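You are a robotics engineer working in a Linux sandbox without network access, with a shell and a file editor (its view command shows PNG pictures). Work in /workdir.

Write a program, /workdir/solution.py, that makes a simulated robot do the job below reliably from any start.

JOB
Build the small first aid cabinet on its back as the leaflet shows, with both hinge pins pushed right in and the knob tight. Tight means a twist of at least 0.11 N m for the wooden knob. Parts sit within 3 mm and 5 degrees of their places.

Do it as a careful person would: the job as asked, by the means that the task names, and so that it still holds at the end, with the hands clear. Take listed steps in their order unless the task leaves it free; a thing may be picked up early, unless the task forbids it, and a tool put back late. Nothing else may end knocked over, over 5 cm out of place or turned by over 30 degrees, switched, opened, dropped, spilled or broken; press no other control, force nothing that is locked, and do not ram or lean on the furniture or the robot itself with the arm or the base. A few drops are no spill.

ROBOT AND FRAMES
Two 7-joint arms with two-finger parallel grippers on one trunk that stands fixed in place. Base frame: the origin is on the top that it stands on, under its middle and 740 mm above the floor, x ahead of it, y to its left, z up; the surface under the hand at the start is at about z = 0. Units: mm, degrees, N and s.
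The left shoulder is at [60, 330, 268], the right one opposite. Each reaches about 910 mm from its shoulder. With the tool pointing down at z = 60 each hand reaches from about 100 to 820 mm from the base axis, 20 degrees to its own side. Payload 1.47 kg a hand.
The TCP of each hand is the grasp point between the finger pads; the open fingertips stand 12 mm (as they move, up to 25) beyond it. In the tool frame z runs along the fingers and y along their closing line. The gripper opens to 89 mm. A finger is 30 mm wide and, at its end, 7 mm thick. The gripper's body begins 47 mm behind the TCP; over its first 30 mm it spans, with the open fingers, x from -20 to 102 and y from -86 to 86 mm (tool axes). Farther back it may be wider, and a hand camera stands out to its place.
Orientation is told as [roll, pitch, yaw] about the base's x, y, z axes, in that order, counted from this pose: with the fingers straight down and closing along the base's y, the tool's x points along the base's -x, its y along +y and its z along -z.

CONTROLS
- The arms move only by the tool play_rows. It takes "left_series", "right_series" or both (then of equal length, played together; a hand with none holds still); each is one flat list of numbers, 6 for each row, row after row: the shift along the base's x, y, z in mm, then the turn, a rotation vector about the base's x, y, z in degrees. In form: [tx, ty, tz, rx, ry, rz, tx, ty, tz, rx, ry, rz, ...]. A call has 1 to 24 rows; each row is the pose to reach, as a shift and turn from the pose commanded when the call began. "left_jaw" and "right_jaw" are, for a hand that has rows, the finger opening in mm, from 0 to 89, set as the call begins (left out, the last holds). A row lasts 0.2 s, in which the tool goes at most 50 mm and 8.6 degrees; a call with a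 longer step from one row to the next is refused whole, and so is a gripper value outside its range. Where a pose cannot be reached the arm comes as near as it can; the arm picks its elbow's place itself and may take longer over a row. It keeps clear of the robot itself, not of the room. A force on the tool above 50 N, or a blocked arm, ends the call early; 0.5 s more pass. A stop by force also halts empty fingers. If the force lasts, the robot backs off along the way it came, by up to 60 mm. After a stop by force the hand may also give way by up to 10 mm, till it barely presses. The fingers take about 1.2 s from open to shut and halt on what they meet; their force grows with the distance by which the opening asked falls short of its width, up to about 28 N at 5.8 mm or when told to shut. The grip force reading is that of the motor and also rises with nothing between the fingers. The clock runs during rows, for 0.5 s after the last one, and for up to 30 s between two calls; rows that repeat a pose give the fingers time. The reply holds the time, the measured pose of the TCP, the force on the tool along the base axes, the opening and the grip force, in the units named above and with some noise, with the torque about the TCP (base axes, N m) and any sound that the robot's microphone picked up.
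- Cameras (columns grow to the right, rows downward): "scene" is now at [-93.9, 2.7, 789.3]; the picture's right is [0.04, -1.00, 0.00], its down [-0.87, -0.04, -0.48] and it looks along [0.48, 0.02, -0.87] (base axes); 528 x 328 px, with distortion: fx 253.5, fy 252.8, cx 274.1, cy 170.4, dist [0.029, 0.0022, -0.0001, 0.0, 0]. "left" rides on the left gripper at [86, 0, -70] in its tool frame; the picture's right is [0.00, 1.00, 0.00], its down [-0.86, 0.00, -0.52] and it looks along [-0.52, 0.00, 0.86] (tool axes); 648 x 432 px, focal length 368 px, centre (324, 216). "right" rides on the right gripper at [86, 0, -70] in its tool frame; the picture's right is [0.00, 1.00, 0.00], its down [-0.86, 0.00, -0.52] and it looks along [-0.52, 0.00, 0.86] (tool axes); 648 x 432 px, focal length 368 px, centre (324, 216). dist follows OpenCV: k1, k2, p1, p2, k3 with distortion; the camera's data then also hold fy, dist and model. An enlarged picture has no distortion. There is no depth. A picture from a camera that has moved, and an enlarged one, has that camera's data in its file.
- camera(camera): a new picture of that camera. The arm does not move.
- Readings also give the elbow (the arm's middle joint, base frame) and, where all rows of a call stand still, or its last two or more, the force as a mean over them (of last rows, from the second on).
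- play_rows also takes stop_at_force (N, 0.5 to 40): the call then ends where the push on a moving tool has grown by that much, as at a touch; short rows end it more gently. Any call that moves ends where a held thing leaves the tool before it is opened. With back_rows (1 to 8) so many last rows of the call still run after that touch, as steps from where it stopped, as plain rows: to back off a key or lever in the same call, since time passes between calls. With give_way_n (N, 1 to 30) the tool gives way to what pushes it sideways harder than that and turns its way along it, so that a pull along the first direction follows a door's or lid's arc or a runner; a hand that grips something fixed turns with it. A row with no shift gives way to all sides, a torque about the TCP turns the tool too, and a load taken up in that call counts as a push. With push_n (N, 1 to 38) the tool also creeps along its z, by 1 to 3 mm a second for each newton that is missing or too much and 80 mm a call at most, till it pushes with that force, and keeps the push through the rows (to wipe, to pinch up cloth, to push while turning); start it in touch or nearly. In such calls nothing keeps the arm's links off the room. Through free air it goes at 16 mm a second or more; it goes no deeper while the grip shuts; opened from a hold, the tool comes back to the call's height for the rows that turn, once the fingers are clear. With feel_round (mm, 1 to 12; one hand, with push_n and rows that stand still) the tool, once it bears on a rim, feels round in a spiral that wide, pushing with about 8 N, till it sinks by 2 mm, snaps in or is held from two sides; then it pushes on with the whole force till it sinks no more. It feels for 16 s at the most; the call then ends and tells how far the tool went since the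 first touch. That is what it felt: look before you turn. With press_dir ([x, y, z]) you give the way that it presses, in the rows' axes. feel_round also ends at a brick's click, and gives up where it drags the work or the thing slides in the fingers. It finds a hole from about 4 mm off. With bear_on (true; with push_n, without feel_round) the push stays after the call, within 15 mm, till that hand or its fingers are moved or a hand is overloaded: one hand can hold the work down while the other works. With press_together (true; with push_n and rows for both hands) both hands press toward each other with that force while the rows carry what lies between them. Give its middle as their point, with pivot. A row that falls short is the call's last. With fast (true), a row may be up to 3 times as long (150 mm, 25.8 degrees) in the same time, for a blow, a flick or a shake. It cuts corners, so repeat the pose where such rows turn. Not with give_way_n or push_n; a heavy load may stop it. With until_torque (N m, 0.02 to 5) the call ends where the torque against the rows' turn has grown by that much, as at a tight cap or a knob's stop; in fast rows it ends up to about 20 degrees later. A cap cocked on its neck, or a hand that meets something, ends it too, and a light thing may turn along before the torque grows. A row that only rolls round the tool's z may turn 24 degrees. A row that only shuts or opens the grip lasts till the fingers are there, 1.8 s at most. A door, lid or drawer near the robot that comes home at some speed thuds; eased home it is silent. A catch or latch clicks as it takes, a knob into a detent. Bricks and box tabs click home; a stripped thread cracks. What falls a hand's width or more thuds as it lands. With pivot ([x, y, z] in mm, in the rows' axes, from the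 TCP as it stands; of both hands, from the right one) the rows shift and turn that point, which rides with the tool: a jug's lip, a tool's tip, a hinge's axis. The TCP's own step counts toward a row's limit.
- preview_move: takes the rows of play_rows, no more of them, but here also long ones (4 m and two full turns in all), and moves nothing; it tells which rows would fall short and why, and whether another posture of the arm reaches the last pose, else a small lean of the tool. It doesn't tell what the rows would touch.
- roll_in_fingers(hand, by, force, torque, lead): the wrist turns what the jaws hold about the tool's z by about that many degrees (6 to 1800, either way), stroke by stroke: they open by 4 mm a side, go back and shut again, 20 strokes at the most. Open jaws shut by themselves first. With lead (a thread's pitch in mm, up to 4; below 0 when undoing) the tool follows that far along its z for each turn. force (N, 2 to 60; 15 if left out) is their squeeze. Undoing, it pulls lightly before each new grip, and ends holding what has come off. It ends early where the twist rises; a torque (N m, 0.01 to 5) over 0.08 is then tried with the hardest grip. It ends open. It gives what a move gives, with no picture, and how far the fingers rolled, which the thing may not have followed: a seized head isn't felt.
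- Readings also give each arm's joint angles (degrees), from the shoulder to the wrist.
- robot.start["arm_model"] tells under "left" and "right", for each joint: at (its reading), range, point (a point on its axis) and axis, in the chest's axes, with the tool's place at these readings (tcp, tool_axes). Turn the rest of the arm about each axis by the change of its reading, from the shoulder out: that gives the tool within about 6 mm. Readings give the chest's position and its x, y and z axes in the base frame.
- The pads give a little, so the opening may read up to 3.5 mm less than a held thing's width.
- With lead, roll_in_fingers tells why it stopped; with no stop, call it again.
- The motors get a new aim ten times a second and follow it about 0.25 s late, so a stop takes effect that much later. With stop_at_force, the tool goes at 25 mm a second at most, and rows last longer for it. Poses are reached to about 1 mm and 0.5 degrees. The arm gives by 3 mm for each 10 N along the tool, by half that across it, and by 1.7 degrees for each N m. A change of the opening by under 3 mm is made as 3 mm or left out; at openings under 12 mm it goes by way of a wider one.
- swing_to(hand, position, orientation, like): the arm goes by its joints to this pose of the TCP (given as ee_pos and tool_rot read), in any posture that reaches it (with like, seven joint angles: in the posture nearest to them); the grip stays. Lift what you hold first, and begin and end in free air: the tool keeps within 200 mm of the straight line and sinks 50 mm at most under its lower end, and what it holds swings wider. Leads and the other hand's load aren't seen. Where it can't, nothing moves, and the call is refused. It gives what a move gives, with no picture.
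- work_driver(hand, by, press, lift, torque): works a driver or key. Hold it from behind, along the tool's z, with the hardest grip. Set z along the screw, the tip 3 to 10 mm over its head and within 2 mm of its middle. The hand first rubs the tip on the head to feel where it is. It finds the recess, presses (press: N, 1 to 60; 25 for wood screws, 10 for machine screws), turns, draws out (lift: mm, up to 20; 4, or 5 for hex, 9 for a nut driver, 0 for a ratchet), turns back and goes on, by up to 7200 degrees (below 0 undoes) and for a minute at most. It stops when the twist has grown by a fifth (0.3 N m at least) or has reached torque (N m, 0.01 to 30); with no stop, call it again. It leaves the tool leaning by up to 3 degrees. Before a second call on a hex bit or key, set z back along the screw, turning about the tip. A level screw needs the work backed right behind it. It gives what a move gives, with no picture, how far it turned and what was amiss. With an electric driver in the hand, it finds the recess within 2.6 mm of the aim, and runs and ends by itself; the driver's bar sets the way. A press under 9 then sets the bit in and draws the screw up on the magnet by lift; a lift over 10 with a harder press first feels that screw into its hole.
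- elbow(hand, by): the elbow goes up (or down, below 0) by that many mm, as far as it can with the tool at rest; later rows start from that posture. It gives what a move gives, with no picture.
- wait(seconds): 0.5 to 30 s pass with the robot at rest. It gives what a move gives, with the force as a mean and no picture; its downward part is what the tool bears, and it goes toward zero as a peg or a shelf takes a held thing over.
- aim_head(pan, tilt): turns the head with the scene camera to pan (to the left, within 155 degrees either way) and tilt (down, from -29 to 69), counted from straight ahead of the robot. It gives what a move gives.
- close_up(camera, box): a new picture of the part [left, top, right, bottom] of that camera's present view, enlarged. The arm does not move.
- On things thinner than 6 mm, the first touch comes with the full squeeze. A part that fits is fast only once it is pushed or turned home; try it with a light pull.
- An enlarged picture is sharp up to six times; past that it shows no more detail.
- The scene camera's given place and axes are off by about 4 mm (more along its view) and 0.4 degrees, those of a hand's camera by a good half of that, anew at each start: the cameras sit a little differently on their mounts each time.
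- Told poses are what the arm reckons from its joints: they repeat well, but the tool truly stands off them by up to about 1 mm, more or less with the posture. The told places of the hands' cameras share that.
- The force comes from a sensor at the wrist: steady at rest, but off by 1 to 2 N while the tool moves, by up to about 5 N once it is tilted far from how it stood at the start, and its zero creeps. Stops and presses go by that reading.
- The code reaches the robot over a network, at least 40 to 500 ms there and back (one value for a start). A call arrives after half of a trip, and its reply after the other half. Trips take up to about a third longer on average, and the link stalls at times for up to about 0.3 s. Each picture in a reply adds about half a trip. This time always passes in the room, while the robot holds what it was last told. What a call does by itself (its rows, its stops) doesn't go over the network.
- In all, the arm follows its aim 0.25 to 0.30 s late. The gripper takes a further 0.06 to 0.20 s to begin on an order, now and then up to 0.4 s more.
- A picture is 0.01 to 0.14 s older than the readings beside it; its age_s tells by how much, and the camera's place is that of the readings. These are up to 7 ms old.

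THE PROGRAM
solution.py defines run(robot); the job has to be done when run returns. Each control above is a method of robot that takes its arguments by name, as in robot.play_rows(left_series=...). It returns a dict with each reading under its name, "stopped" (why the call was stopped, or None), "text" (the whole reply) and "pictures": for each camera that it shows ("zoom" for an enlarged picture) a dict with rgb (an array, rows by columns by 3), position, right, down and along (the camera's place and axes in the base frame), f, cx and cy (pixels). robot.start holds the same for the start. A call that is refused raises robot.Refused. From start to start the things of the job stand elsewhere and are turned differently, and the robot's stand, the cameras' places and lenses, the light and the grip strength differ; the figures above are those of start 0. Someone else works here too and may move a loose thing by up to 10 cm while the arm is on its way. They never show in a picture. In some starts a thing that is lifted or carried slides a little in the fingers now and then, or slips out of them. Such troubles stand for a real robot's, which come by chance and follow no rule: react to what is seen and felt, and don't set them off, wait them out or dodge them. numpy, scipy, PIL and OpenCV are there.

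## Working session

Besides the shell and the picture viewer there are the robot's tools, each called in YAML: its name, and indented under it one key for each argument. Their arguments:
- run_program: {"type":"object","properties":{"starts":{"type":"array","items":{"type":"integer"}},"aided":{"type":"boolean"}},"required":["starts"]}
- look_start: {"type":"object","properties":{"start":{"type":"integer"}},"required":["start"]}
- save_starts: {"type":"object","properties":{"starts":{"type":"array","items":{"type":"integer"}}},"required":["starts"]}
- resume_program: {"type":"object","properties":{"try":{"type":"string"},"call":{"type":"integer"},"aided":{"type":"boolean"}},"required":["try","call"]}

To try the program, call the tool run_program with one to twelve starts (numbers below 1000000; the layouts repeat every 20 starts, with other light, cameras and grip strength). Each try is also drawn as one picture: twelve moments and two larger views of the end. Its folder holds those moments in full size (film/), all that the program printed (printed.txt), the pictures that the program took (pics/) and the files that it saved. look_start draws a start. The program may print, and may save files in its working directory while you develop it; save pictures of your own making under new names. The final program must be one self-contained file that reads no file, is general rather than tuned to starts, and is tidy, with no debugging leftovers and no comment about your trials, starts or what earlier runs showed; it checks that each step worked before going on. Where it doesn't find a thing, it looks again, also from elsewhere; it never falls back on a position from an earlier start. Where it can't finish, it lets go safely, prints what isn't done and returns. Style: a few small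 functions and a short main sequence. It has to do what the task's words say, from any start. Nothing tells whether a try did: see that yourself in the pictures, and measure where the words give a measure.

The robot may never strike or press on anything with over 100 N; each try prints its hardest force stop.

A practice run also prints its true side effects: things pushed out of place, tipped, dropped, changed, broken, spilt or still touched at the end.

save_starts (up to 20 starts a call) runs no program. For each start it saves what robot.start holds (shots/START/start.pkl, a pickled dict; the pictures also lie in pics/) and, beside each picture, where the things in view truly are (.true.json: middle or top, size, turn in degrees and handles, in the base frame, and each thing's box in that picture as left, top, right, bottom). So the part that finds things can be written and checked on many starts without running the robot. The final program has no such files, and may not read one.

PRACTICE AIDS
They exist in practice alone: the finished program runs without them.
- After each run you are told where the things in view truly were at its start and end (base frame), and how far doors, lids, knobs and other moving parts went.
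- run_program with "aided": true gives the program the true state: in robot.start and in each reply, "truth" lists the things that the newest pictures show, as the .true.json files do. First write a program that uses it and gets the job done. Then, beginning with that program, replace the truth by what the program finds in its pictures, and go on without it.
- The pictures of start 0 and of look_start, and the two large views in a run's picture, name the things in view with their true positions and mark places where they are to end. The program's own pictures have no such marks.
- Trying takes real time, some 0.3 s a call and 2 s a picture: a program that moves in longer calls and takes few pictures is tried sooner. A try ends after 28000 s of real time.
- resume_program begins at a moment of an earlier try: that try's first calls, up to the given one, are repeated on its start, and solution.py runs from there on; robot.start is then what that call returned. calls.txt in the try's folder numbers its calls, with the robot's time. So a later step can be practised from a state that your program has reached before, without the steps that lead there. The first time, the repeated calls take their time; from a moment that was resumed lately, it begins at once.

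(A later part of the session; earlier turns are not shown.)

```bash
cd /workdir/dev; ls -la; cat mk.sh; cat p0_head.py p1_shapes.py
```

```text
total 172
drwxr-xr-x 2 agent agent  4096 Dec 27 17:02 .
drwxr-xr-x 7 agent agent  4096 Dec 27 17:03 ..
-rw-r--r-- 1 agent agent   278 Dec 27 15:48 Ml.pkl
-rw-r--r-- 1 agent agent   278 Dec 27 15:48 Mr.pkl
-rw-r--r-- 1 agent agent  1605 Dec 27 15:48 c1.py
-rw-r--r-- 1 agent agent  1346 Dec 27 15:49 c2.py
-rw-r--r-- 1 agent agent   926 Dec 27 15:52 c3.py
-rw-r--r-- 1 agent agent  3747 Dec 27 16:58 devtools.py
-rw-r--r-- 1 agent agent  1375 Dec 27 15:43 geo.py
-rw-r--r-- 1 agent agent  1204 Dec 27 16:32 kin.py
-rwxr-xr-x 1 agent agent   334 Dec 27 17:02 lg
-rw-r--r-- 1 agent agent  2964 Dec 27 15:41 lib0.py
-rw-r--r-- 1 agent agent   945 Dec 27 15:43 m1.py
-rwxr-xr-x 1 agent agent   172 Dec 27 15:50 mk.sh
-rw-r--r-- 1 agent agent   319 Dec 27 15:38 mont.py
-rw-r--r-- 1 agent agent  1565 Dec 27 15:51 off.py
-rw-r--r-- 1 agent agent  1554 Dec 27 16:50 p0_head.py
-rw-r--r-- 1 agent agent  5616 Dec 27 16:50 p1_shapes.py
-rw-r--r-- 1 agent agent  8490 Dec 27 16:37 p2_vision.py
-rw-r--r-- 1 agent agent  6399 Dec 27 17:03 p3_hands.py
-rw-r--r-- 1 agent agent 16947 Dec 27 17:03 p4_job.py
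-rw-r--r-- 1 agent agent  1426 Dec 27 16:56 rv.py
-rw-r--r-- 1 agent agent   453 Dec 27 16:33 s0.py
-rw-r--r-- 1 agent agent  1571 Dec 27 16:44 s1.py
-rw-r--r-- 1 agent agent   582 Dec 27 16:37 s2.py
-rw-r--r-- 1 agent agent   793 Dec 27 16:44 s3.py
-rw-r--r-- 1 agent agent  1999 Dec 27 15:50 t1.py
-rw-r--r-- 1 agent agent  3580 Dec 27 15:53 t2.py
-rw-r--r-- 1 agent agent  2513 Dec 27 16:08 t3.py
-rw-r--r-- 1 agent agent  2522 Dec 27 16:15 t4.py
-rw-r--r-- 1 agent agent  1809 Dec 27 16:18 t5.py
-rw-r--r-- 1 agent agent   799 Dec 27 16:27 t6.py
-rw-r--r-- 1 agent agent  1768 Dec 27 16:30 t7.py
-rw-r--r-- 1 agent agent  1589 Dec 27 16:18 t_common.py
-rw-r--r-- 1 agent agent   731 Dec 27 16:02 v1.py
#!/bin/bash
# mk.sh [extra files]: builds solution.py
cd /workdir/dev; cat p[0-9]_*.py "$@" > ../solution.py; python3 -m py_compile ../solution.py && rm -rf ../__pycache__
"""Builds the first aid cabinet of the leaflet, lying on its back.

Every part is found by fitting its outline to pictures of the hand cameras. A pose is a 4 x 4
matrix in mm. A part's origin is the middle of its top face, with x along its length and z up.
"""
import itertools
from dataclasses import dataclass

import cv2
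import numpy as np
from scipy.spatial.transform import Rotation


class Trouble(Exception):
    """A step did not work."""


# ---------------------------------------------------------------- poses

def pose(x=0.0, y=0.0, z=0.0, yaw=0.0, pitch=0.0, roll=0.0):
    T = np.eye(4)
    T[:3, :3] = Rotation.from_euler("xyz", [roll, pitch, yaw], degrees=True).as_matrix()
    T[:3, 3] = x, y, z
    return T


def nudge(step):
    """The pose for a shift and a rotation vector in degrees."""
    T = pose(*step[:3])
    T[:3, :3] = Rotation.from_rotvec(step[3:], degrees=True).as_matrix()
    return T


def as_step(T):
    return np.r_[T[:3, 3], Rotation.from_matrix(T[:3, :3]).as_rotvec(degrees=True)]


def inv(T):
    return np.linalg.inv(T)


def apply(T, points):
    return np.asarray(points, float) @ T[:3, :3].T + T[:3, 3]


def yaw_of(T):
    return np.degrees(np.arctan2(T[1, 0], T[0, 0]))


def wrap(angle):
    return (angle + 180) % 360 - 180


def level(T):
    return pose(*T[:3, 3], yaw_of(T))


def distance(T, point):
    """How far a pose is from a point, seen from above."""
    return np.linalg.norm(T[:2, 3] - point[:2])


def unit(v):
    return v / np.maximum(np.linalg.norm(v, axis=-1, keepdims=True), 1e-9)


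# ---------------------------------------------------------------- shapes of the parts

# Weights of red, green and blue under which a material is brighter than what is around it.
PALE, RED, GREEN = (0.5, 0.5, 0), (1.5, -1.5, 0), (-0.5, 1, 0)
BRASS, STEEL, SHINY = (0, 1, -1.5), (-0.7, 0, 1), (1, 0, -0.4)


def edge(a, b, out, tint, gap=4.0):
    """Rows of [point, tangent, outward direction, tint] along a straight edge."""
    a, b = np.array(a, float), np.array(b, float)
    count = max(2, round(np.linalg.norm(b - a) / gap))
    points = a + (b - a) * ((np.arange(count) + 1) / (count + 1))[:, None]
    return np.c_[points, np.tile(np.r_[unit(b - a), out, tint], (count, 1))]


def outline(corners, z=0.0, tint=PALE, gap=4.0):
    """The rim of a level face, anticlockwise round the material."""
    corners = np.c_[corners, np.full(len(corners), z)]
    return np.vstack([edge(a, b, np.cross(unit(b - a), (0, 0, 1)), tint, gap)
                      for a, b in zip(corners, np.roll(corners, -1, 0))])


def rectangle(length, width, x=0.0, y=0.0):
    return [(x + i * length / 2, y + j * width / 2) for i, j in ((-1, -1), (1, -1), (1, 1), (-1, 1))]


def block(length, width, top, foot, x=0.0, y=0.0):
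    return [(x - length / 2, y - width / 2, foot), (x + length / 2, y + width / 2, top)]


class Shape:
    """What shows of a part (fixed edges, and contours that depend on the eye) and what it hides."""

    def __init__(self, edges, blocks, contours=()):
        self.edges = np.vstack([np.zeros((0, 12)), *edges])
        self.blocks, self.contours = np.array(blocks, float), contours

    def seen_from(self, eye):
        return np.vstack([self.edges, *(contour(eye) for contour in self.contours)])


def board(length, thick, height, cuts=(), cut_width=13, cut_depth=5, extra=()):
    """A board on edge, with grooves or notches at the given places in its +y face."""
    corners = rectangle(length, thick)
    for x in sorted(cuts, reverse=True):
        a, b, c, d = rectangle(cut_width, cut_depth, x, (thick - cut_depth) / 2)
        corners[-1:-1] = c, b, a, d
    return Shape([outline(corners, gap=3)], [block(length, thick, 0, -height), *extra])


def turned(profile, tint, frame=np.eye(4)):
    """The contour, for any eye, of a round piece given by (radius, z) from foot to top."""
    profile = np.array(profile, float)
    normals = unit(np.diff(profile, axis=0))[:, ::-1] * (1, -1)
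    angles = np.linspace(0, 2 * np.pi, 36, endpoint=False)
    radial = np.c_[np.cos(angles), np.sin(angles), 0 * angles]

    def contour(eye):
        eye = apply(inv(frame), eye)
        facing = [n[0] * (radial @ eye - r) + n[1] * (eye[2] - z) > 0 for (r, z), n in zip(profile, normals)]
        rows = []
        for i, (r, z) in enumerate(profile[1:-1]):
            n = normals[i] + normals[i + 1]
            rim = np.c_[r * radial + (0, 0, z), np.cross((0, 0, 1), radial), n[0] * radial + (0, 0, n[1]), [tint] * 36]
            rows.append(rim[facing[i] != facing[i + 1]])
        for (r, z), (r2, z2), n in zip(profile, profile[1:], normals):
            cosine = (r * n[0] - n[1] * (eye[2] - z)) / (n[0] * np.hypot(*eye[:2]) + 1e-9)
            for turn in (-1, 1) if abs(cosine) < 1 else ():
                out = pose(yaw=np.degrees(np.arctan2(eye[1], eye[0]) + turn * np.arccos(cosine)))[:3, 0]
                rows.append(edge(r * out + (0, 0, z), r2 * out + (0, 0, z2), out, tint, gap=1.5))
        return carried(frame, np.vstack(rows))
    return contour


def carried(T, rows):
    return np.c_[apply(T, rows[:, :3]), rows[:, 3:6] @ T[:3, :3].T, rows[:, 6:9] @ T[:3, :3].T, rows[:, 9:]]


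END_X, SHELF_X, RAIL_X, SIDE_Y = (-126, 126), (-42, 42), (-100, -16, 68), 83
GROOVES = END_X + SHELF_X
MORTISES = [rectangle(41, 13, x, y)[::-1] for x in (-85, 85) for y in (-SIDE_Y, SIDE_Y)]

PANEL = Shape([outline(c) for c in [rectangle(280, 190), *MORTISES]], [block(280, 190, 0, -12)])
HINGE_SIDE = board(280, 12, 66, GROOVES + RAIL_X, extra=[block(18, 14, 12, -18, x, -13) for x in (-131, 131)])
PLAIN_SIDE = board(280, 12, 66, GROOVES + tuple(-x for x in RAIL_X))
END_BOARD = board(163, 12, 66)
SHELF = board(163, 12, 58, [0], 10, 4)
DIVIDER = board(79, 9, 50)
RAIL = Shape([outline(rectangle(163, 12), tint=RED, gap=3)], [block(163, 12, 0, -12)])
CROSS = [apply(pose(yaw=yaw), (x, y, 0))[:2] for yaw in (0, 90, 180, 270) for x, y in ((33, -11), (33, 11), (11, 11))]
DOOR = Shape([outline(rectangle(280, 178)), outline(rectangle(200, 104)[::-1]), outline(CROSS, 12, GREEN),
              *(edge((x + 9 * s, -90, 2), (x + 9 * s, -97, 2), (s, 0, 0), SHINY, 1) for x in (-112.5, 112.5) for s in (-1, 1))],
             [*(block(280, 37, 0, -12, 0, y) for y in (-70.5, 70.5)), *(block(40, 178, 0, -12, x) for x in (-120, 120)),
              block(66, 22, 12, 0), block(22, 66, 12, 0),
              *(block(18, 36, 2, -12, x, -85) for x in (-112.5, 112.5))])
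KNOB = Shape([], [block(21, 21, -4, -14)], [turned([(0, -14), (15, -14), (15, -4), (0, 0)], RED),
                                           turned([(0, -30), (9, -30), (9, -14)], RED)])
PIN = Shape([], [block(14, 8, 4, -4, 7.5)], [turned([(0, 0), (5, 0), (6, 1), (6, 14), (5, 15), (0, 15)], BRASS, pose(pitch=90)),
                                            turned([(0, -39), (1.2, -39), (2.5, -35), (2.5, 0)], STEEL, pose(pitch=90))])


def joined(parts):
    """One shape from (shape, pose) pairs that stand square to each other."""
    edges, blocks = [], []
    for shape, T in parts:
        edges.append(carried(T, shape.edges))
        blocks.extend(np.sort(apply(T, shape.blocks), axis=1))
    return Shape(edges, blocks)
```

```bash
cd /workdir/dev; cat p2_vision.py
```

```text
# ---------------------------------------------------------------- seeing

class Picture:
    """A picture with its camera's pose, and the (pose, blocks) of the fingers in front of it."""

    def __init__(self, data, camera, screens=()):
        self.rgb = data["rgb"].astype(np.float32)
        self.f, self.centre = data["f"], np.array([data["cx"], data["cy"]]) - 0.5
        self.camera, self.screens = camera, list(screens)

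    def project(self, points):
        p = apply(inv(self.camera), points)
        return self.centre + self.f * p[..., :2] / np.maximum(p[..., 2:], 1)

    def colours(self, uv):
        return cv2.remap(self.rgb, uv.astype(np.float32), None, cv2.INTER_LINEAR, borderMode=cv2.BORDER_REPLICATE)

    def shows(self, points, screens=()):
        """Which of the points are in the picture and behind none of the blocks."""
        uv = self.project(points)
        clear = np.all((uv > 3) & (uv < np.array(self.rgb.shape[1::-1]) - 4), axis=1)
        for T, blocks in [*self.screens, *screens]:
            eye = apply(inv(T), self.camera[:3, 3])
            rays = apply(inv(T), points) - eye + 1e-9
            ends = (blocks - eye)[:, :, None] / rays
            enter, leave = ends.min(1).max(2), ends.max(1).min(2)
            clear &= ~np.any((enter < leave) & (leave > 0) & (enter < 1 - 1.5 / np.linalg.norm(rays, axis=1)), axis=0)
        return clear


def edges_in_view(pic, shape, T, screens):
    rows = shape.seen_from(apply(inv(T), pic.camera[:3, 3]))
    return rows[pic.shows(apply(T, rows[:, :3]), [(T, shape.blocks), *screens])]


def likeness(shape, T, pic, screens=()):
    """The share of the lengthwise or of the crosswise edges, whichever is less, that show where the pose has them."""
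    rows = edges_in_view(pic, shape, T, screens)
    if not len(rows):
        return 0.0
    across = rows[:, None, :3] + np.array([-2.1, -1.4, -0.7, 0.7, 1.4, 2.1])[:, None] * rows[:, None, 6:9]
    colours = pic.colours(pic.project(apply(T, across)))
    values = np.einsum("nsc,nc->ns", colours, rows[:, 9:])
    step = (values[:, :3].mean(1) - values[:, 3:].mean(1)) / (colours[:, :3].mean((1, 2)) + 40)
    facing = rows[:, 6:8] ** 2
    return np.min(np.clip(step / 0.15, 0, 1) @ facing / (facing.sum(0) + 0.5))


def match_edges(pic, shape, T, reach, screens):
    """For the shape's edge points in view: the point, the outward normal in the picture,
    the pixels by which the edge truly lies farther out, and its contrast."""
    rows = edges_in_view(pic, shape, T, screens)
    if not len(rows):
        return np.zeros((0, 3)), np.zeros((0, 2)), np.zeros(0), np.zeros(0)
    points = apply(T, rows[:, :3])
    uv = pic.project(points)
    along, out = (pic.project(apply(T, rows[:, :3] + rows[:, k:k + 3])) - uv for k in (3, 6))
    normal = unit(along)[:, ::-1] * (1, -1)
    normal *= np.where(np.sum(normal * out, 1) < 0, -1, 1)[:, None]
    width = np.clip(reach * pic.f / np.linalg.norm(points - pic.camera[:3, 3], axis=1), 2, 30)
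    steps = np.arange(-width.max() - 4, width.max() + 4, 0.5)
    lines = uv[:, None] + steps[:, None] * normal[:, None]
    colours = sum(pic.colours(lines + k * along[:, None]) for k in (-0.8, -0.4, 0, 0.4, 0.8)) / 5
    drop, light_drop = (-cv2.GaussianBlur(np.gradient(np.einsum("nsc,nc->ns", c, rows[:, 9:]), axis=1), (0, 1), 1.2)
                        for c in (7 * colours, colours ** 2.4))
    peak = (drop[:, 1:-1] >= drop[:, :-2]) & (drop[:, 1:-1] > drop[:, 2:]) & (abs(steps[1:-1]) < width[:, None] + 0.5)
    merit = np.where(peak, drop[:, 1:-1], 0) * np.exp(-0.5 * (steps[1:-1] / width[:, None]) ** 2)
    i, k = np.arange(len(rows)), merit.argmax(1) + 1
    contrast = np.where(merit.max(1) > 0, drop[i, k], 0)
    # A blurred edge is centred where the light, not the pixel value, falls fastest.
    k = np.clip(k, 3, len(steps) - 4)
    k += np.argmax([light_drop[i, k + j] for j in range(-2, 3)], axis=0) - 2
    before, top, after = (light_drop[i, k + j] for j in (-1, 0, 1))
    offset = steps[k] + 0.25 * np.clip((after - before) / np.maximum(2 * top - before - after, 1e-6), -1, 1)
    return points, normal, offset, contrast


def edge_slopes(pic, points, normal, frame):
    """How each edge point moves along its normal when the frame that carries it is nudged."""
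    p = apply(inv(pic.camera), points)
    grad = np.c_[normal, -np.sum(normal * p[:, :2], 1) / p[:, 2]] * pic.f / p[:, 2:]
    grad = grad @ pic.camera[:3, :3].T @ frame[:3, :3]
    return np.c_[grad, np.radians(np.cross(apply(inv(frame), points), grad))]


def edge_weights(offset, contrast, slack):
    return np.clip((contrast - 5) / 25, 0, 1) / (1 + (offset / slack) ** 2) ** 2


def fit(shape, guess, pic, spread, screens=(), reach=4.0):
    """The pose near the guess that suits the picture best, and its likeness.
    spread is how far the guess may be off along and about its own axes."""
    T, bleed = guess, 0.0
    prior = np.diag(1 / np.r_[spread, 0.1] ** 2)
    for now in np.geomspace(reach, 0.5, 9):
        points, normal, offset, contrast = match_edges(pic, shape, T, now, screens)
        scale = pic.f / np.linalg.norm(points - pic.camera[:3, 3], axis=1)
        J = np.c_[edge_slopes(pic, points, normal, T), np.ones(len(points))]
        w = edge_weights(offset - bleed, contrast, np.maximum(0.8 * now * scale, 0.8))
        step = np.linalg.solve(prior + J.T @ (J * w[:, None]),
                               J.T @ (w * (offset - bleed)) - prior @ np.r_[as_step(inv(guess) @ T), bleed])
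        T, bleed = T @ nudge(step[:6]), bleed + step[6]
    return T, likeness(shape, T, pic, screens)


def search(shape, height, pic, count=8, cell=2.0, span=300):
    """Level poses at a given height where a picture shows outlines like the shape's."""
    eye, along = pic.camera[:3, 3], pic.camera[:3, 2]
    middle = eye + along * (height - eye[2]) / along[2]
    steps = np.arange(-span, span, cell)
    grid = middle + np.stack([*np.meshgrid(steps, steps), np.zeros((len(steps),) * 2)], -1)
    colours = pic.colours(pic.project(grid))
    shown = pic.shows(grid.reshape(-1, 3)).reshape(grid.shape[:2])
    rows = shape.seen_from(np.array([0, 0, 400.0]))
    rows = rows[abs(rows[:, 2]) < 5]
    facing = unit(rows[:, 6:8]) ** 2
    weights = facing @ facing.sum(0) ** -0.7
    answers = {}
    for tint in set(map(tuple, rows[:, 9:])):
        slope = np.stack([cv2.Scharr(colours @ np.float32(tint), -1, *d) / 16 for d in ((1, 0), (0, 1))], -1)
        size = np.linalg.norm(slope, axis=-1)
        for k in range(24):
            answer = np.clip(-unit(slope) @ pose(yaw=15 * k)[:2, 0], 0, 1) ** 6 * size / (size + 20) * shown
            answers[tint, k] = np.pad(cv2.blur(answer.astype(np.float32), (2, 2)), 100)
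    best, best_yaw = np.zeros((2, *shown.shape), np.float32)
    for yaw in np.arange(0, 360, np.clip(np.degrees(1.5 * cell / abs(rows[:, 0]).max()), 1.5, 15)):
        total = np.zeros_like(best)
        for row, weight in zip(carried(pose(yaw=yaw), rows), weights):
            j, i = np.round(row[:2] / cell).astype(int) + 100
            answer = answers[tuple(row[9:]), round(np.degrees(np.arctan2(row[7], row[6])) / 15) % 24]
            cv2.scaleAdd(answer[i:i + len(steps), j:j + len(steps)], weight, total, total)
        best_yaw[total > best] = yaw
        best = np.maximum(best, total)
    peaks = np.argwhere(best == cv2.dilate(best, np.ones((13, 13))))
    return [pose(*grid[i, j], best_yaw[i, j]) for i, j in sorted(peaks, key=lambda p: -best[p[0], p[1]])[:count]]


def fit_mount(shape, guess, pics):
    """The error in the camera's pose that makes its pictures of one level shape agree, and that shape's pose."""
    T, error, told = guess, np.eye(4), [pic.camera for pic in pics]
    prior = np.diag(1 / np.array([20, 20, 0.5, 0.1, 0.1, 5, 3, 3, 3, 0.3, 0.3, 0.3]) ** 2)
    for reach in np.geomspace(8, 1, 10):
        H, g = prior.copy(), -prior @ np.r_[as_step(inv(guess) @ T), as_step(error)]
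        for pic in pics:
            points, normal, offset, contrast = match_edges(pic, shape, T, reach, [])
            J = np.c_[edge_slopes(pic, points, normal, T), -edge_slopes(pic, points, normal, pic.camera)]
            w = 0.1 * edge_weights(offset, contrast, reach)
            H += J.T @ (J * w[:, None])
            g += J.T @ (w * offset)
        step = np.linalg.solve(H, g)
        T, error = T @ nudge(step[:6]), error @ nudge(step[6:])
        for pic, camera in zip(pics, told):
            pic.camera = camera @ error
    return error, T
```

```bash
cd /workdir/dev; cat p3_hands.py
```

```text
# ---------------------------------------------------------------- hands

TRAVEL_HEIGHT = 190


def camera_pose(data):
    T = pose(*data["position"])
    T[:3, :3] = Rotation.from_matrix(np.c_[data["right"], data["down"], data["along"]]).as_matrix()
    return T


def finger_reach(opening):
    """How far the fingertips stand beyond the grasp point."""
    return np.interp(opening, [12, 30, 45, 60, 70, 89], [25.2, 25, 23.8, 21, 18.5, 12])


class Hand:
    """One arm. Its pose has z up along the fingers, y along their closing line, and the camera towards -x."""

    def __init__(self, robot, name):
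        self.robot, self.name, self.side = robot, name, 1 if name == "left" else -1
        self.shoulder = np.array([60, 330 * self.side])
        self.reading = robot.start
        self.aim = self.now()
        self.mount = inv(self.aim) @ camera_pose(robot.start["pictures"][name])
        self.part = self.held = self.taken_at = None  # what it holds, how, and from where

    def read(self, key):
        return np.array(self.reading[f"{self.name}_{key}"])

    def now(self):
        return pose(*self.read("ee_pos"), *self.read("tool_rot")[::-1])

    def outward(self, T):
        """The direction from the shoulder to a pose."""
        return np.degrees(np.arctan2(*(T[:2, 3] - self.shoulder)[::-1]))

    def twist(self, T):
        """How far the wrist is from the middle of its range at a pose."""
        return wrap(yaw_of(T) - self.outward(T) - 180)

    def between(self, start, goal, share):
        """A pose on the straight way to a goal, with the wrist turning within its range."""
        first, last = (self.outward(T) + 180 + self.twist(T) for T in (start, goal))
        lean = pose(yaw=-first) @ start
        tilt = as_step(pose(yaw=-last) @ goal @ inv(lean))[3:]
        T = pose(yaw=first + share * (last - first)) @ nudge(np.r_[0, 0, 0, share * tilt]) @ lean
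        T[:3, 3] = start[:3, 3] + share * (goal - start)[:3, 3]
        return T

    def line(self, start, goal, stride, turn):
        half = as_step(inv(start) @ self.between(start, goal, 0.5))
        count = int(2 * max(np.linalg.norm(half[:3]) / stride, np.linalg.norm(half[3:]) / turn)) + 1
        return [self.between(start, goal, (i + 1) / count) for i in range(count)]

    def route(self, goal):
        """The corners of a way up, over everything on the table, and down to a goal."""
        corners = [self.aim.copy(), goal.copy()]
        for T in corners:
            T[2, 3] = max(T[2, 3], TRAVEL_HEIGHT)
        return [*corners, goal]

    def rows(self, poses):
        return np.round([np.r_[T[:3, 3] - self.aim[:3, 3], as_step(T @ inv(self.aim))[3:]] for T in poses], 1)

    def reaches(self, goal, *further):
        corners = [self.aim, *self.route(goal), *further]
        path = [T for a, b in zip(corners, corners[1:]) for T in self.line(a, b, 200, 60)]
        try:
            return "short" not in self.robot.preview_move(**{f"{self.name}_series": self.rows(path).ravel().tolist()})["text"]
        except self.robot.Refused:
            return False

    def play(self, poses, jaw=None, **options):
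        """Goes through the poses, a row each; tells whether that was stopped."""
        start, rows = self.aim, self.rows(poses)
        options[f"{self.name}_series"] = rows.ravel().tolist()
        if jaw is not None:
            options[f"{self.name}_jaw"] = float(jaw)
        self.reading = self.robot.play_rows(**options)
        self.aim = pose(*start[:3, 3] + rows[-1, :3])
        self.aim[:3, :3] = (nudge(rows[-1]) @ start)[:3, :3]
        if self.reading["stopped"]:
            self.aim = self.now()
        if self.part and self.read("grip_width") < self.part.width - 4:
            name, self.part = self.part.name, None
            raise Trouble(f"the {name} slipped out of the fingers")
        return bool(self.reading["stopped"])

    def move(self, goal, stride=40.0, settle=2):
        """A straight move through free air."""
        path = self.line(self.aim, goal, stride, 7) + [goal] * settle
        for i in range(0, len(path), 22):
            if self.play(path[i:i + 22]):
                raise Trouble(f"the {self.name} hand was stopped: {self.reading['stopped']}")
            lag, slack = as_step(inv(self.now()) @ self.aim), np.array([1, 1, 1, 0.4, 0.4, 0.4])
            self.aim = self.now() @ nudge(np.where(abs(lag) > 2 * slack, 0, np.clip(lag, -slack, slack)))
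        if np.abs(lag).max() > 8:
            raise Trouble(f"the {self.name} hand cannot reach its goal")

    def feel(self, goal, force, stride=5.0):
        """A slow straight move that ends where it meets that force; tells whether it did."""
        start, way = self.aim, (goal - self.aim)[:3, 3]
        stride = max(stride, np.linalg.norm(way) / 21)
        stopped = self.play(self.line(start, goal, stride, 7) + [goal], stop_at_force=force)
        if stopped:
            self.aim = self.between(start, goal, np.clip((self.now() - start)[:3, 3] @ way / (way @ way + 1e-6), 0, 1))
        return stopped

    def travel(self, goal):
        for T in self.route(goal):
            if np.abs(as_step(inv(T) @ self.aim)).max() > 2 or T is goal:
                self.move(T, settle=2 * (T is goal))

    def park(self):
        aside = pose(330, 440 * self.side, 300, 90 * self.side)
        if np.abs(as_step(inv(aside) @ self.aim)).max() > 3:
            self.travel(aside)

    def grip(self, opening):
        self.play([self.aim], jaw=opening)
        return float(self.read("grip_width"))

    def let_go(self, rise=60):
        part, self.part = self.part, None
        self.grip(part.width + 8)
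        self.move(pose(z=rise) @ self.aim, stride=20)

    def look(self):
        half = self.read("grip_width") / 2
        fingers = [block(34, 18, 47, -finger_reach(2 * half) - 2, 0, s * (half + 8)) for s in (-1, 1)]
        links = [block(36, 28, 47, 8, 0, s * (half + 13)) for s in (-1, 1)]
        data = self.robot.camera(camera=self.name)["pictures"][self.name]
        return Picture(data, self.now() @ self.mount, [(self.now(), np.array(fingers + links))])

    def viewpoint(self, target, away, yaw, tilt=10.0):
        """The pose from which the camera looks at a point, tilt degrees forward of straight down."""
        T = pose(yaw=yaw * self.side, pitch=31 - tilt)
        T[:3, 3] = target - apply(T @ self.mount, (0, 0, away))
        return T
```

```bash
cd /workdir/dev; cat p4_job.py
```

```text
# ---------------------------------------------------------------- finding things

@dataclass
class Part:
    name: str
    shape: Shape
    area: tuple            # where the search begins, at the height of the waiting part's origin
    sure: float            # the likeness that counts as found
    width: float           # between the fingers
    grasp: tuple           # the grasp point's x and z from the origin, along the hand's axes
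    depth: float           # how far it goes into its place
    alike: tuple = (0,)    # turns that leave it the same


LOOSE = 4, 4, 0.3, 0.1, 0.05, 2
LOOKOUTS = [(0, 0, 90), (0, 0, 180), (0, -110, 90), (0, 110, 90), (110, 0, 180), (-80, 0, 135),
            (80, -160, 135), (80, 160, 135), (0, -220, 180), (0, 220, 180)]


def sightings(hand, shape, area, sure, skip=0):
    """Yields the poses at which the shape shows, from one lookout after the other."""
    points = shape.seen_from(np.array([0, 0, 400.0]))[:, :3]
    away = min(280 + np.ptp(points[:, 0]), 420)
    for x, y, yaw in np.roll(LOOKOUTS, -skip, axis=0):
        view = hand.viewpoint(np.add(area, (x, y, 0)), away, yaw)
        if hand.reaches(view):
            hand.travel(view)
            pic = hand.look()
            fits = [max((fit(shape, guess @ pose(yaw=turn), pic, LOOSE) for turn in (0, 180)), key=lambda f: f[1])
                    for guess in search(shape, area[2], pic)]
            yield [level(T) for T, like in sorted(fits, key=lambda f: -f[1])
                   if like > sure and pic.shows(apply(T, points)).mean() > 0.8]


def find(hand, cabinet, part, count, skip):
    """The pose of a loose part; of several, the one farthest from the cabinet."""
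    hand.grip(89)
    found = []
    for poses in sightings(hand, part.shape, part.area, part.sure, skip):
        for T in poses:
            if not cabinet.covers(T[:3, 3]) and all(distance(T, other[:3, 3]) > 10 for other in found):
                found.append(T)
        if len(found) >= count:
            break
    if not found:
        raise Trouble(f"no {part.name} is to be seen")
    return max(found[:count], key=lambda T: abs(apply(inv(cabinet.pose), T[:3, 3])[1]))


class Cabinet:
    """What is built so far, and the pose of its back panel."""

    def __init__(self):
        self.parts, self.pose = [(PANEL, np.eye(4))], pose(350, 0, 12, -90)

    def covers(self, points):
        x, y, _ = apply(inv(self.pose), points).T
        return np.any((abs(x) < 145) & (-108 < y) & (y < 100))

    def locate(self, hand):
        top = max(place[2, 3] for _, place in self.parts)
        shape = joined([(shape, pose(z=-top) @ place) for shape, place in self.parts])
        for poses in sightings(hand, shape, self.pose[:3, 3] + (0, 0, top), 0.5):
            if poses:
                turn = 180 * (abs(wrap(yaw_of(poses[0]) - yaw_of(self.pose))) > 90)
                self.pose = poses[0] @ pose(z=-top, yaw=turn)
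                return
        raise Trouble("the cabinet is not to be seen")

    def refit(self, hand, pic):
        """Brings the pose up to date from a close picture; tells whether that shows the cabinet."""
        load = [(hand.now() @ hand.held, hand.part.shape.blocks)] if hand.part else []
        T, like = fit(joined(self.parts), self.pose, pic, (3, 3, 0.2, 0.05, 0.05, 1), load)
        if like > 0.03:
            self.pose = T
        return like > 0.03


def calibrate(hand, cabinet):
    """Learns how the camera sits on the hand from pictures of the bare back panel."""
    cabinet.locate(hand)
    pics = []
    for x, y, away, yaw, tilt in [(-60, 0, 340, 45, 5), (70, 30, 300, 45, 25), (0, 60, 280, 130, 15),
                                  (-70, 0, 300, 180, 25), (70, -20, 330, 180, 10), (0, -50, 300, 240, 20)]:
        hand.move(hand.viewpoint(apply(cabinet.pose, (x * hand.side, y, 0)), away, yaw, tilt))
        pics.append(hand.look())
    error, cabinet.pose = fit_mount(PANEL, cabinet.pose, pics)
    if min(likeness(PANEL, cabinet.pose, pic) for pic in pics) < 0.6:
        raise Trouble("the pictures of the back panel disagree")
    hand.mount = hand.mount @ error


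# ---------------------------------------------------------------- taking things

HAND_OUTLINE = [(x, y, 0) for x in (-20, 20) for y in (-65, 0, 65)] + [(-102, y, 0) for y in (-45, 0, 45)]


def grasp_at(part, turn):
    return pose(yaw=turn) @ pose(part.grasp[0], 0, part.grasp[1])


def board_grasp(hand, cabinet, part, T, place):
    """The way round to take and to place a part that turns the wrist least."""
    ways = [(grasp_at(part, turn), place @ pose(yaw=same)) for turn in (0, 180) for same in part.alike]
    return min(ways, key=lambda way: max(abs(hand.twist(U @ way[0])) for U in (T, cabinet.pose @ way[1])))


def take(hand, part, T, grasp):
    """Goes down on a part after a last look, and grips it."""
    hand.travel(pose(z=60) @ T @ grasp)
    hand.grip(part.width + 14)
    T, like = fit(part.shape, T, hand.look(), LOOSE)
    if like < 0.6:
        raise Trouble(f"the {part.name} is not where it was seen")
    goal = level(T) @ grasp
    for _ in range(2):
        hand.feel(goal, 6)
        if hand.now()[2, 3] < goal[2, 3] + 2:
            break
    else:
        raise Trouble(f"the fingers met something beside the {part.name}")
    width = hand.grip(0)
    held = inv(hand.now()) @ T
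    T, like = fit(part.shape, hand.now() @ centred(held), hand.look(), (2, 0.3, 0.1, 0.1, 0.05, 0.2))
    if abs(width - part.width) > 2 or like < 0.5:
        hand.grip(part.width + 14)
        raise Trouble(f"the fingers missed the {part.name}")
    hand.part, hand.held, hand.taken_at = part, centred(inv(hand.now()) @ T), hand.now()
    hand.move(pose(z=35) @ hand.aim, stride=10, settle=0)


def centred(held):
    """A pose in the hand, as the closed fingers square it."""
    turn = 180 * round(yaw_of(held) / 180)
    return pose(held[0, 3], 0, held[2, 3], turn, -np.degrees(np.arcsin(held[2, 0])))


def put_back(hand):
    """Sets what the hand holds down where it came from, and rises."""
    if hand.part:
        hand.feel(pose(z=70) @ hand.aim, 15)
        hand.travel(pose(z=45) @ hand.taken_at)
        hand.feel(hand.taken_at, 5)
        hand.let_go()


# ---------------------------------------------------------------- putting things in

PECKS = [(0, 0), (0, 0), (0.7, 0), (-0.7, 0), (0, 0.7), (0, -0.7), (1, 1), (-1, -1), (1, -1), (-1, 1)]


def has_slid(hand, pic):
    """Whether the load's crosswise edges have left the places where they showed when it was gripped."""
    T = hand.now() @ hand.held
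    rows = edges_in_view(pic, hand.part.shape, T, [])
    rows = rows[abs(rows[:, 6]) > 0.9]
    across = rows[:, :3] + np.multiply.outer((-0.6, 0.6), rows[:, 6:9])
    inside, outside = pic.colours(pic.project(apply(T, across)))
    return np.median(np.linalg.norm(inside - outside, axis=1))


def line_up(hand, cabinet, approach, back=0):
    """Carries the load near a pose in the cabinet's frame, and looks at both from there."""
    for _ in range(2):
        hand.travel(cabinet.pose @ approach @ inv(hand.held) @ pose(-back))
        pic = hand.look()
        has_slid(hand, pic)
        if cabinet.refit(hand, pic):
            return
        cabinet.locate(hand)
    raise Trouble("the cabinet does not show from close by")


def offset(hand, target):
    """Where the load is, along the axes of its target."""
    return (inv(target) @ hand.now() @ hand.held)[:3, 3]


def insert(hand, cabinet, place):
    """Lets a board or rail down into its slots, feeling for them, and presses it home."""
    part = hand.part
    beside = len(cabinet.parts) < 3  # a side would hide its own mortises
    line_up(hand, cabinet, place @ (pose(0, 30, 110) if beside else pose(z=part.depth + 30)), back=70 * beside)
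    target = level(cabinet.pose @ place)
    if beside:
        hand.travel(target @ pose(z=part.depth + 25) @ inv(hand.held))
    for x, y in PECKS:
        hand.feel(target @ pose(x, y, part.depth + 3) @ inv(hand.held), 4)
        hand.feel(target @ pose(x, y, part.depth - 4) @ inv(hand.held), 3, stride=1.5)
        if offset(hand, target)[2] < part.depth - 2.5:
            break
    else:
        raise Trouble(f"the {part.name} does not enter its slots")
    for _ in range(3):
        hand.feel(target @ pose(x, y, -5) @ inv(hand.held), 8)
        if offset(hand, target)[2] < 1:
            return
    raise Trouble(f"the {part.name} sticks")


def check(hand, cabinet, part, place):
    """Lets go, and looks whether the part sits in its place."""
    hand.let_go()
    pic = hand.look()
    cabinet.parts.append((part.shape, place))
    cabinet.refit(hand, pic)
    T, like = fit(part.shape, cabinet.pose @ place, pic, (1.5, 1.5, 1, 0.05, 0.3, 0.5),
                  [(cabinet.pose, joined(cabinet.parts).blocks)], reach=2)


def fit_board(hands, cabinet, part, place, T):
    hand = hands[0]
    grasp, place = board_grasp(hand, cabinet, part, T, place)
    take(hand, part, T, grasp)
    insert(hand, cabinet, place)
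    check(hand, cabinet, part, place)


def drag_clear(hand, cabinet, T):
    """Draws a rail out into the open with the shut fingertips on its top; tells whether this hand can."""
    along = np.clip(apply(inv(cabinet.pose), T[:3, 3])[0], -100, 100)
    for x, turn in itertools.product((0, -60, 60, -120, 120), (90, -90, 60, -60, 120, -120, 0, 180)):
        start = T @ pose(z=finger_reach(0), yaw=turn)
        end = pose(*apply(cabinet.pose, (along + x, -190, 0))[:2], start[2, 3], yaw_of(start))
        body = np.multiply(HAND_OUTLINE, (1, 0.7, 1))
        if not cabinet.covers(apply(start, body)) and abs(hand.twist(start)) < 160 and hand.reaches(start, end):
            break
    else:
        return False
    hand.travel(pose(z=70) @ start)
    hand.grip(0)
    T, like = fit(RAIL, T, hand.look(), LOOSE)
    if like < 0.6:
        raise Trouble("the rail is not where it was seen")
    hand.feel(level(T) @ pose(z=finger_reach(0) - 3, yaw=turn), 3)
    end[2, 3] = hand.aim[2, 3]
    hand.play(hand.line(hand.aim, end, 12, 7), push_n=5)
    hand.aim = hand.now()
    hand.move(pose(z=40) @ hand.aim)
    return True


def fit_rail(hands, cabinet, part, place, T):
    """Takes the rail with whichever hand gets at it; where none does, it is dragged clear first."""
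    for hand, other in (hands, hands[::-1]):
        grasps = sorted((grasp_at(part, turn) for turn in (0, 180)), key=lambda grasp: abs(hand.twist(T @ grasp)))
        for grasp in grasps:
            if not cabinet.covers(apply(T @ grasp, HAND_OUTLINE)):
                other.park()
                if hand.reaches(T @ grasp):
                    take(hand, part, T, grasp)
                    place = min((place, place @ pose(yaw=180)), key=lambda P: abs(hand.twist(cabinet.pose @ P @ grasp)))
                    insert(hand, cabinet, place)
                    return check(hand, cabinet, part, place)
    for hand, other in (hands, hands[::-1]):
        other.park()
        if drag_clear(hand, cabinet, T):
            break
    raise Trouble("the rail lies where no hand can grip it")


def fit_door(hands, cabinet, part, place, T):
    """Brings the knuckles in between the side's with the door ajar, then lays it flat."""
    hand = hands[0]
    take(hand, part, T, board_grasp(hand, cabinet, part, T, place)[0])

    def hinged(angle, x, lift):
        return level(cabinet.pose) @ pose(x, -97, 72) @ pose(roll=angle) @ pose(0, 97, 6 + lift) @ inv(hand.held)

    line_up(hand, cabinet, pose(z=50) @ place)
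    for x in (0, 0, 0.8, -0.8, 1.6, -1.6):
        hand.move(hinged(14, x, 16), stride=10)
        free = hand.read("ft_torque")
        stopped = hand.feel(hinged(14, x, 7), 2.5, stride=1)
        if not stopped and np.linalg.norm(hand.read("ft_torque") - free) < 0.1:
            break
    else:
        raise Trouble("the door's knuckles do not pass the side's")
    hand.feel(hinged(14, x, 1), 3, stride=2)
    hand.play([hinged(angle, x, 1) for angle in (12, 10, 8, 6, 4, 2, 0, 0)])
    hand.feel(hinged(0, x, -3), 4, stride=1)
    if offset(hand, cabinet.pose @ place)[2] > 1.5:
        raise Trouble("the door does not lie flat")
    check(hand, cabinet, part, place)


def fit_pin(hands, cabinet, part, place, T):
    """Pushes a pin through the knuckles in short strokes, watching that the cabinet stays put."""
    hand = hands[0]
    lean = np.clip((215 - distance(T, hand.shoulder)) / 6, 0, 12) * np.sign(wrap(yaw_of(T) - hand.outward(T)))
    take(hand, part, T, pose(roll=lean) @ grasp_at(part, 0))
    line_up(hand, cabinet, place @ pose(48))
    for y, z in PECKS:
        out = 42
        hand.feel(level(cabinet.pose @ place) @ pose(out, y, z) @ inv(hand.held), 8)
        while out > 0.5:
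            hand.feel(level(cabinet.pose @ place) @ pose(max(out - 15, -1.5), y, z) @ inv(hand.held), 5, stride=2)
            cabinet.refit(hand, hand.look())
            before, out = out, offset(hand, cabinet.pose @ place)[0]
            if out > max(before - 1, 0.5):
                break
        else:
            return check(hand, cabinet, part, place)
    hand.feel(level(cabinet.pose @ place) @ pose(48) @ inv(hand.held), 8)
    raise Trouble("the pin does not go in")


def fit_knob(hands, cabinet, part, place, T):
    """Sets the knob on the door's stud and turns it till it is tight."""
    hand = hands[0]
    take(hand, part, pose(*T[:3, 3], 90), grasp_at(part, 0))
    place = place @ pose(yaw=100)
    line_up(hand, cabinet, pose(z=30) @ place)
    target = level(cabinet.pose @ place)
    for x, y in PECKS:
        hand.feel(target @ pose(x, y, 15) @ inv(hand.held), 4)
        hand.feel(target @ pose(x, y, 0) @ inv(hand.held), 3, stride=2)
        if offset(hand, target)[2] < part.depth + 1:
            break
    else:
        raise Trouble("the knob does not go onto its stud")
    hand.part = None
    for _ in range(6):
        hand.reading = hand.robot.roll_in_fingers(hand=hand.name, by=1800, force=15, torque=0.16, lead=1.0)
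        hand.aim = hand.now()
        if hand.reading["stopped"]:
            break
        hand.move(target @ pose(z=offset(hand, target)[2]) @ inv(hand.held))
    hand.part = part
    check(hand, cabinet, part, place)


# ---------------------------------------------------------------- the job

STAND = 330, 290
HINGE_PART = Part("hinge side", HINGE_SIDE, (*STAND, 79), 0.88, 12, (0, 2), 11)
PLAIN_PART = Part("plain side", PLAIN_SIDE, (*STAND, 79), 0.88, 12, (0, 2), 11)
END_PART = Part("end board", END_BOARD, (*STAND, 79), 0.8, 12, (-12, 2), 66, (0, 180))
SHELF_PART = Part("shelf", SHELF, (*STAND, 71), 0.8, 12, (-12, 2), 66)
DIVIDER_PART = Part("divider", DIVIDER, (320, -470, 55), 0.68, 9, (0, 2), 58, (0, 180))
RAIL_PART = Part("rail", RAIL, (190, -20, 12), 0.8, 12, (-12, 14.5), 12, (0, 180))
DOOR_PART = Part("door", DOOR, (360, -280, 30), 0.75, 66, (0, 19), 12)
PIN_PART = Part("hinge pin", PIN, (240, -450, 13), 0.68, 12, (18, 20), 39)
KNOB_PART = Part("knob", KNOB, (480, -420, 30), 0.78, 30, (0, 9), 6)

# In the leaflet's order: the hand that looks for the part, how it goes in, the part, and its place.
STEPS = [("left", fit_board, HINGE_PART, pose(0, -SIDE_Y, 66)),
         ("left", fit_board, PLAIN_PART, pose(0, SIDE_Y, 66, 180)),
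         *(("left", fit_board, END_PART, pose(x, 0, 66, 90)) for x in END_X[::-1]),
         *(("left", fit_board, SHELF_PART, pose(x, 0, 58, 90 * np.sign(x))) for x in SHELF_X),
         ("right", fit_board, DIVIDER_PART, pose(0, 0, 50)),
         *(("right", fit_rail, RAIL_PART, pose(x, 0, 66, 90)) for x in RAIL_X),
         ("right", fit_door, DOOR_PART, pose(0, 0, 78)),
         ("right", fit_pin, PIN_PART, pose(140, -97, 72)),
         ("right", fit_pin, PIN_PART, pose(-140, -97, 72, 180)),
         ("right", fit_knob, KNOB_PART, pose(0, 70.5, 108))]


def persist(hands, action, attempts=5):
    """Tries an action again, with empty hands, as long as it meets trouble."""
    for attempt in range(attempts):
        try:
            hands[1].park()
            return action(attempt)
        except (Trouble, hands[0].robot.Refused) as trouble:
            last = trouble
            for hand in hands:
                put_back(hand)
    raise Trouble(last)


def run(robot):
    left, right = Hand(robot, "left"), Hand(robot, "right")
    pairs = {"left": (left, right), "right": (right, left)}
    cabinet, to_do = Cabinet(), list(STEPS)
    try:
        for hands in ((right, left), (left, right)):
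            persist(hands, lambda attempt: calibrate(hands[0], cabinet))
        while to_do:
            name, put_in, part, place = to_do[0]
            hands, count = pairs[name], sum(step[2] is part for step in to_do)
            persist(hands, lambda skip: put_in(hands, cabinet, part, place, find(hands[0], cabinet, part, count, skip)))
            del to_do[0]
    except (Trouble, robot.Refused) as trouble:
        print(f"Stopped: {trouble}. Not done: {', '.join(step[2].name for step in to_do)}.")
    right.park()
```

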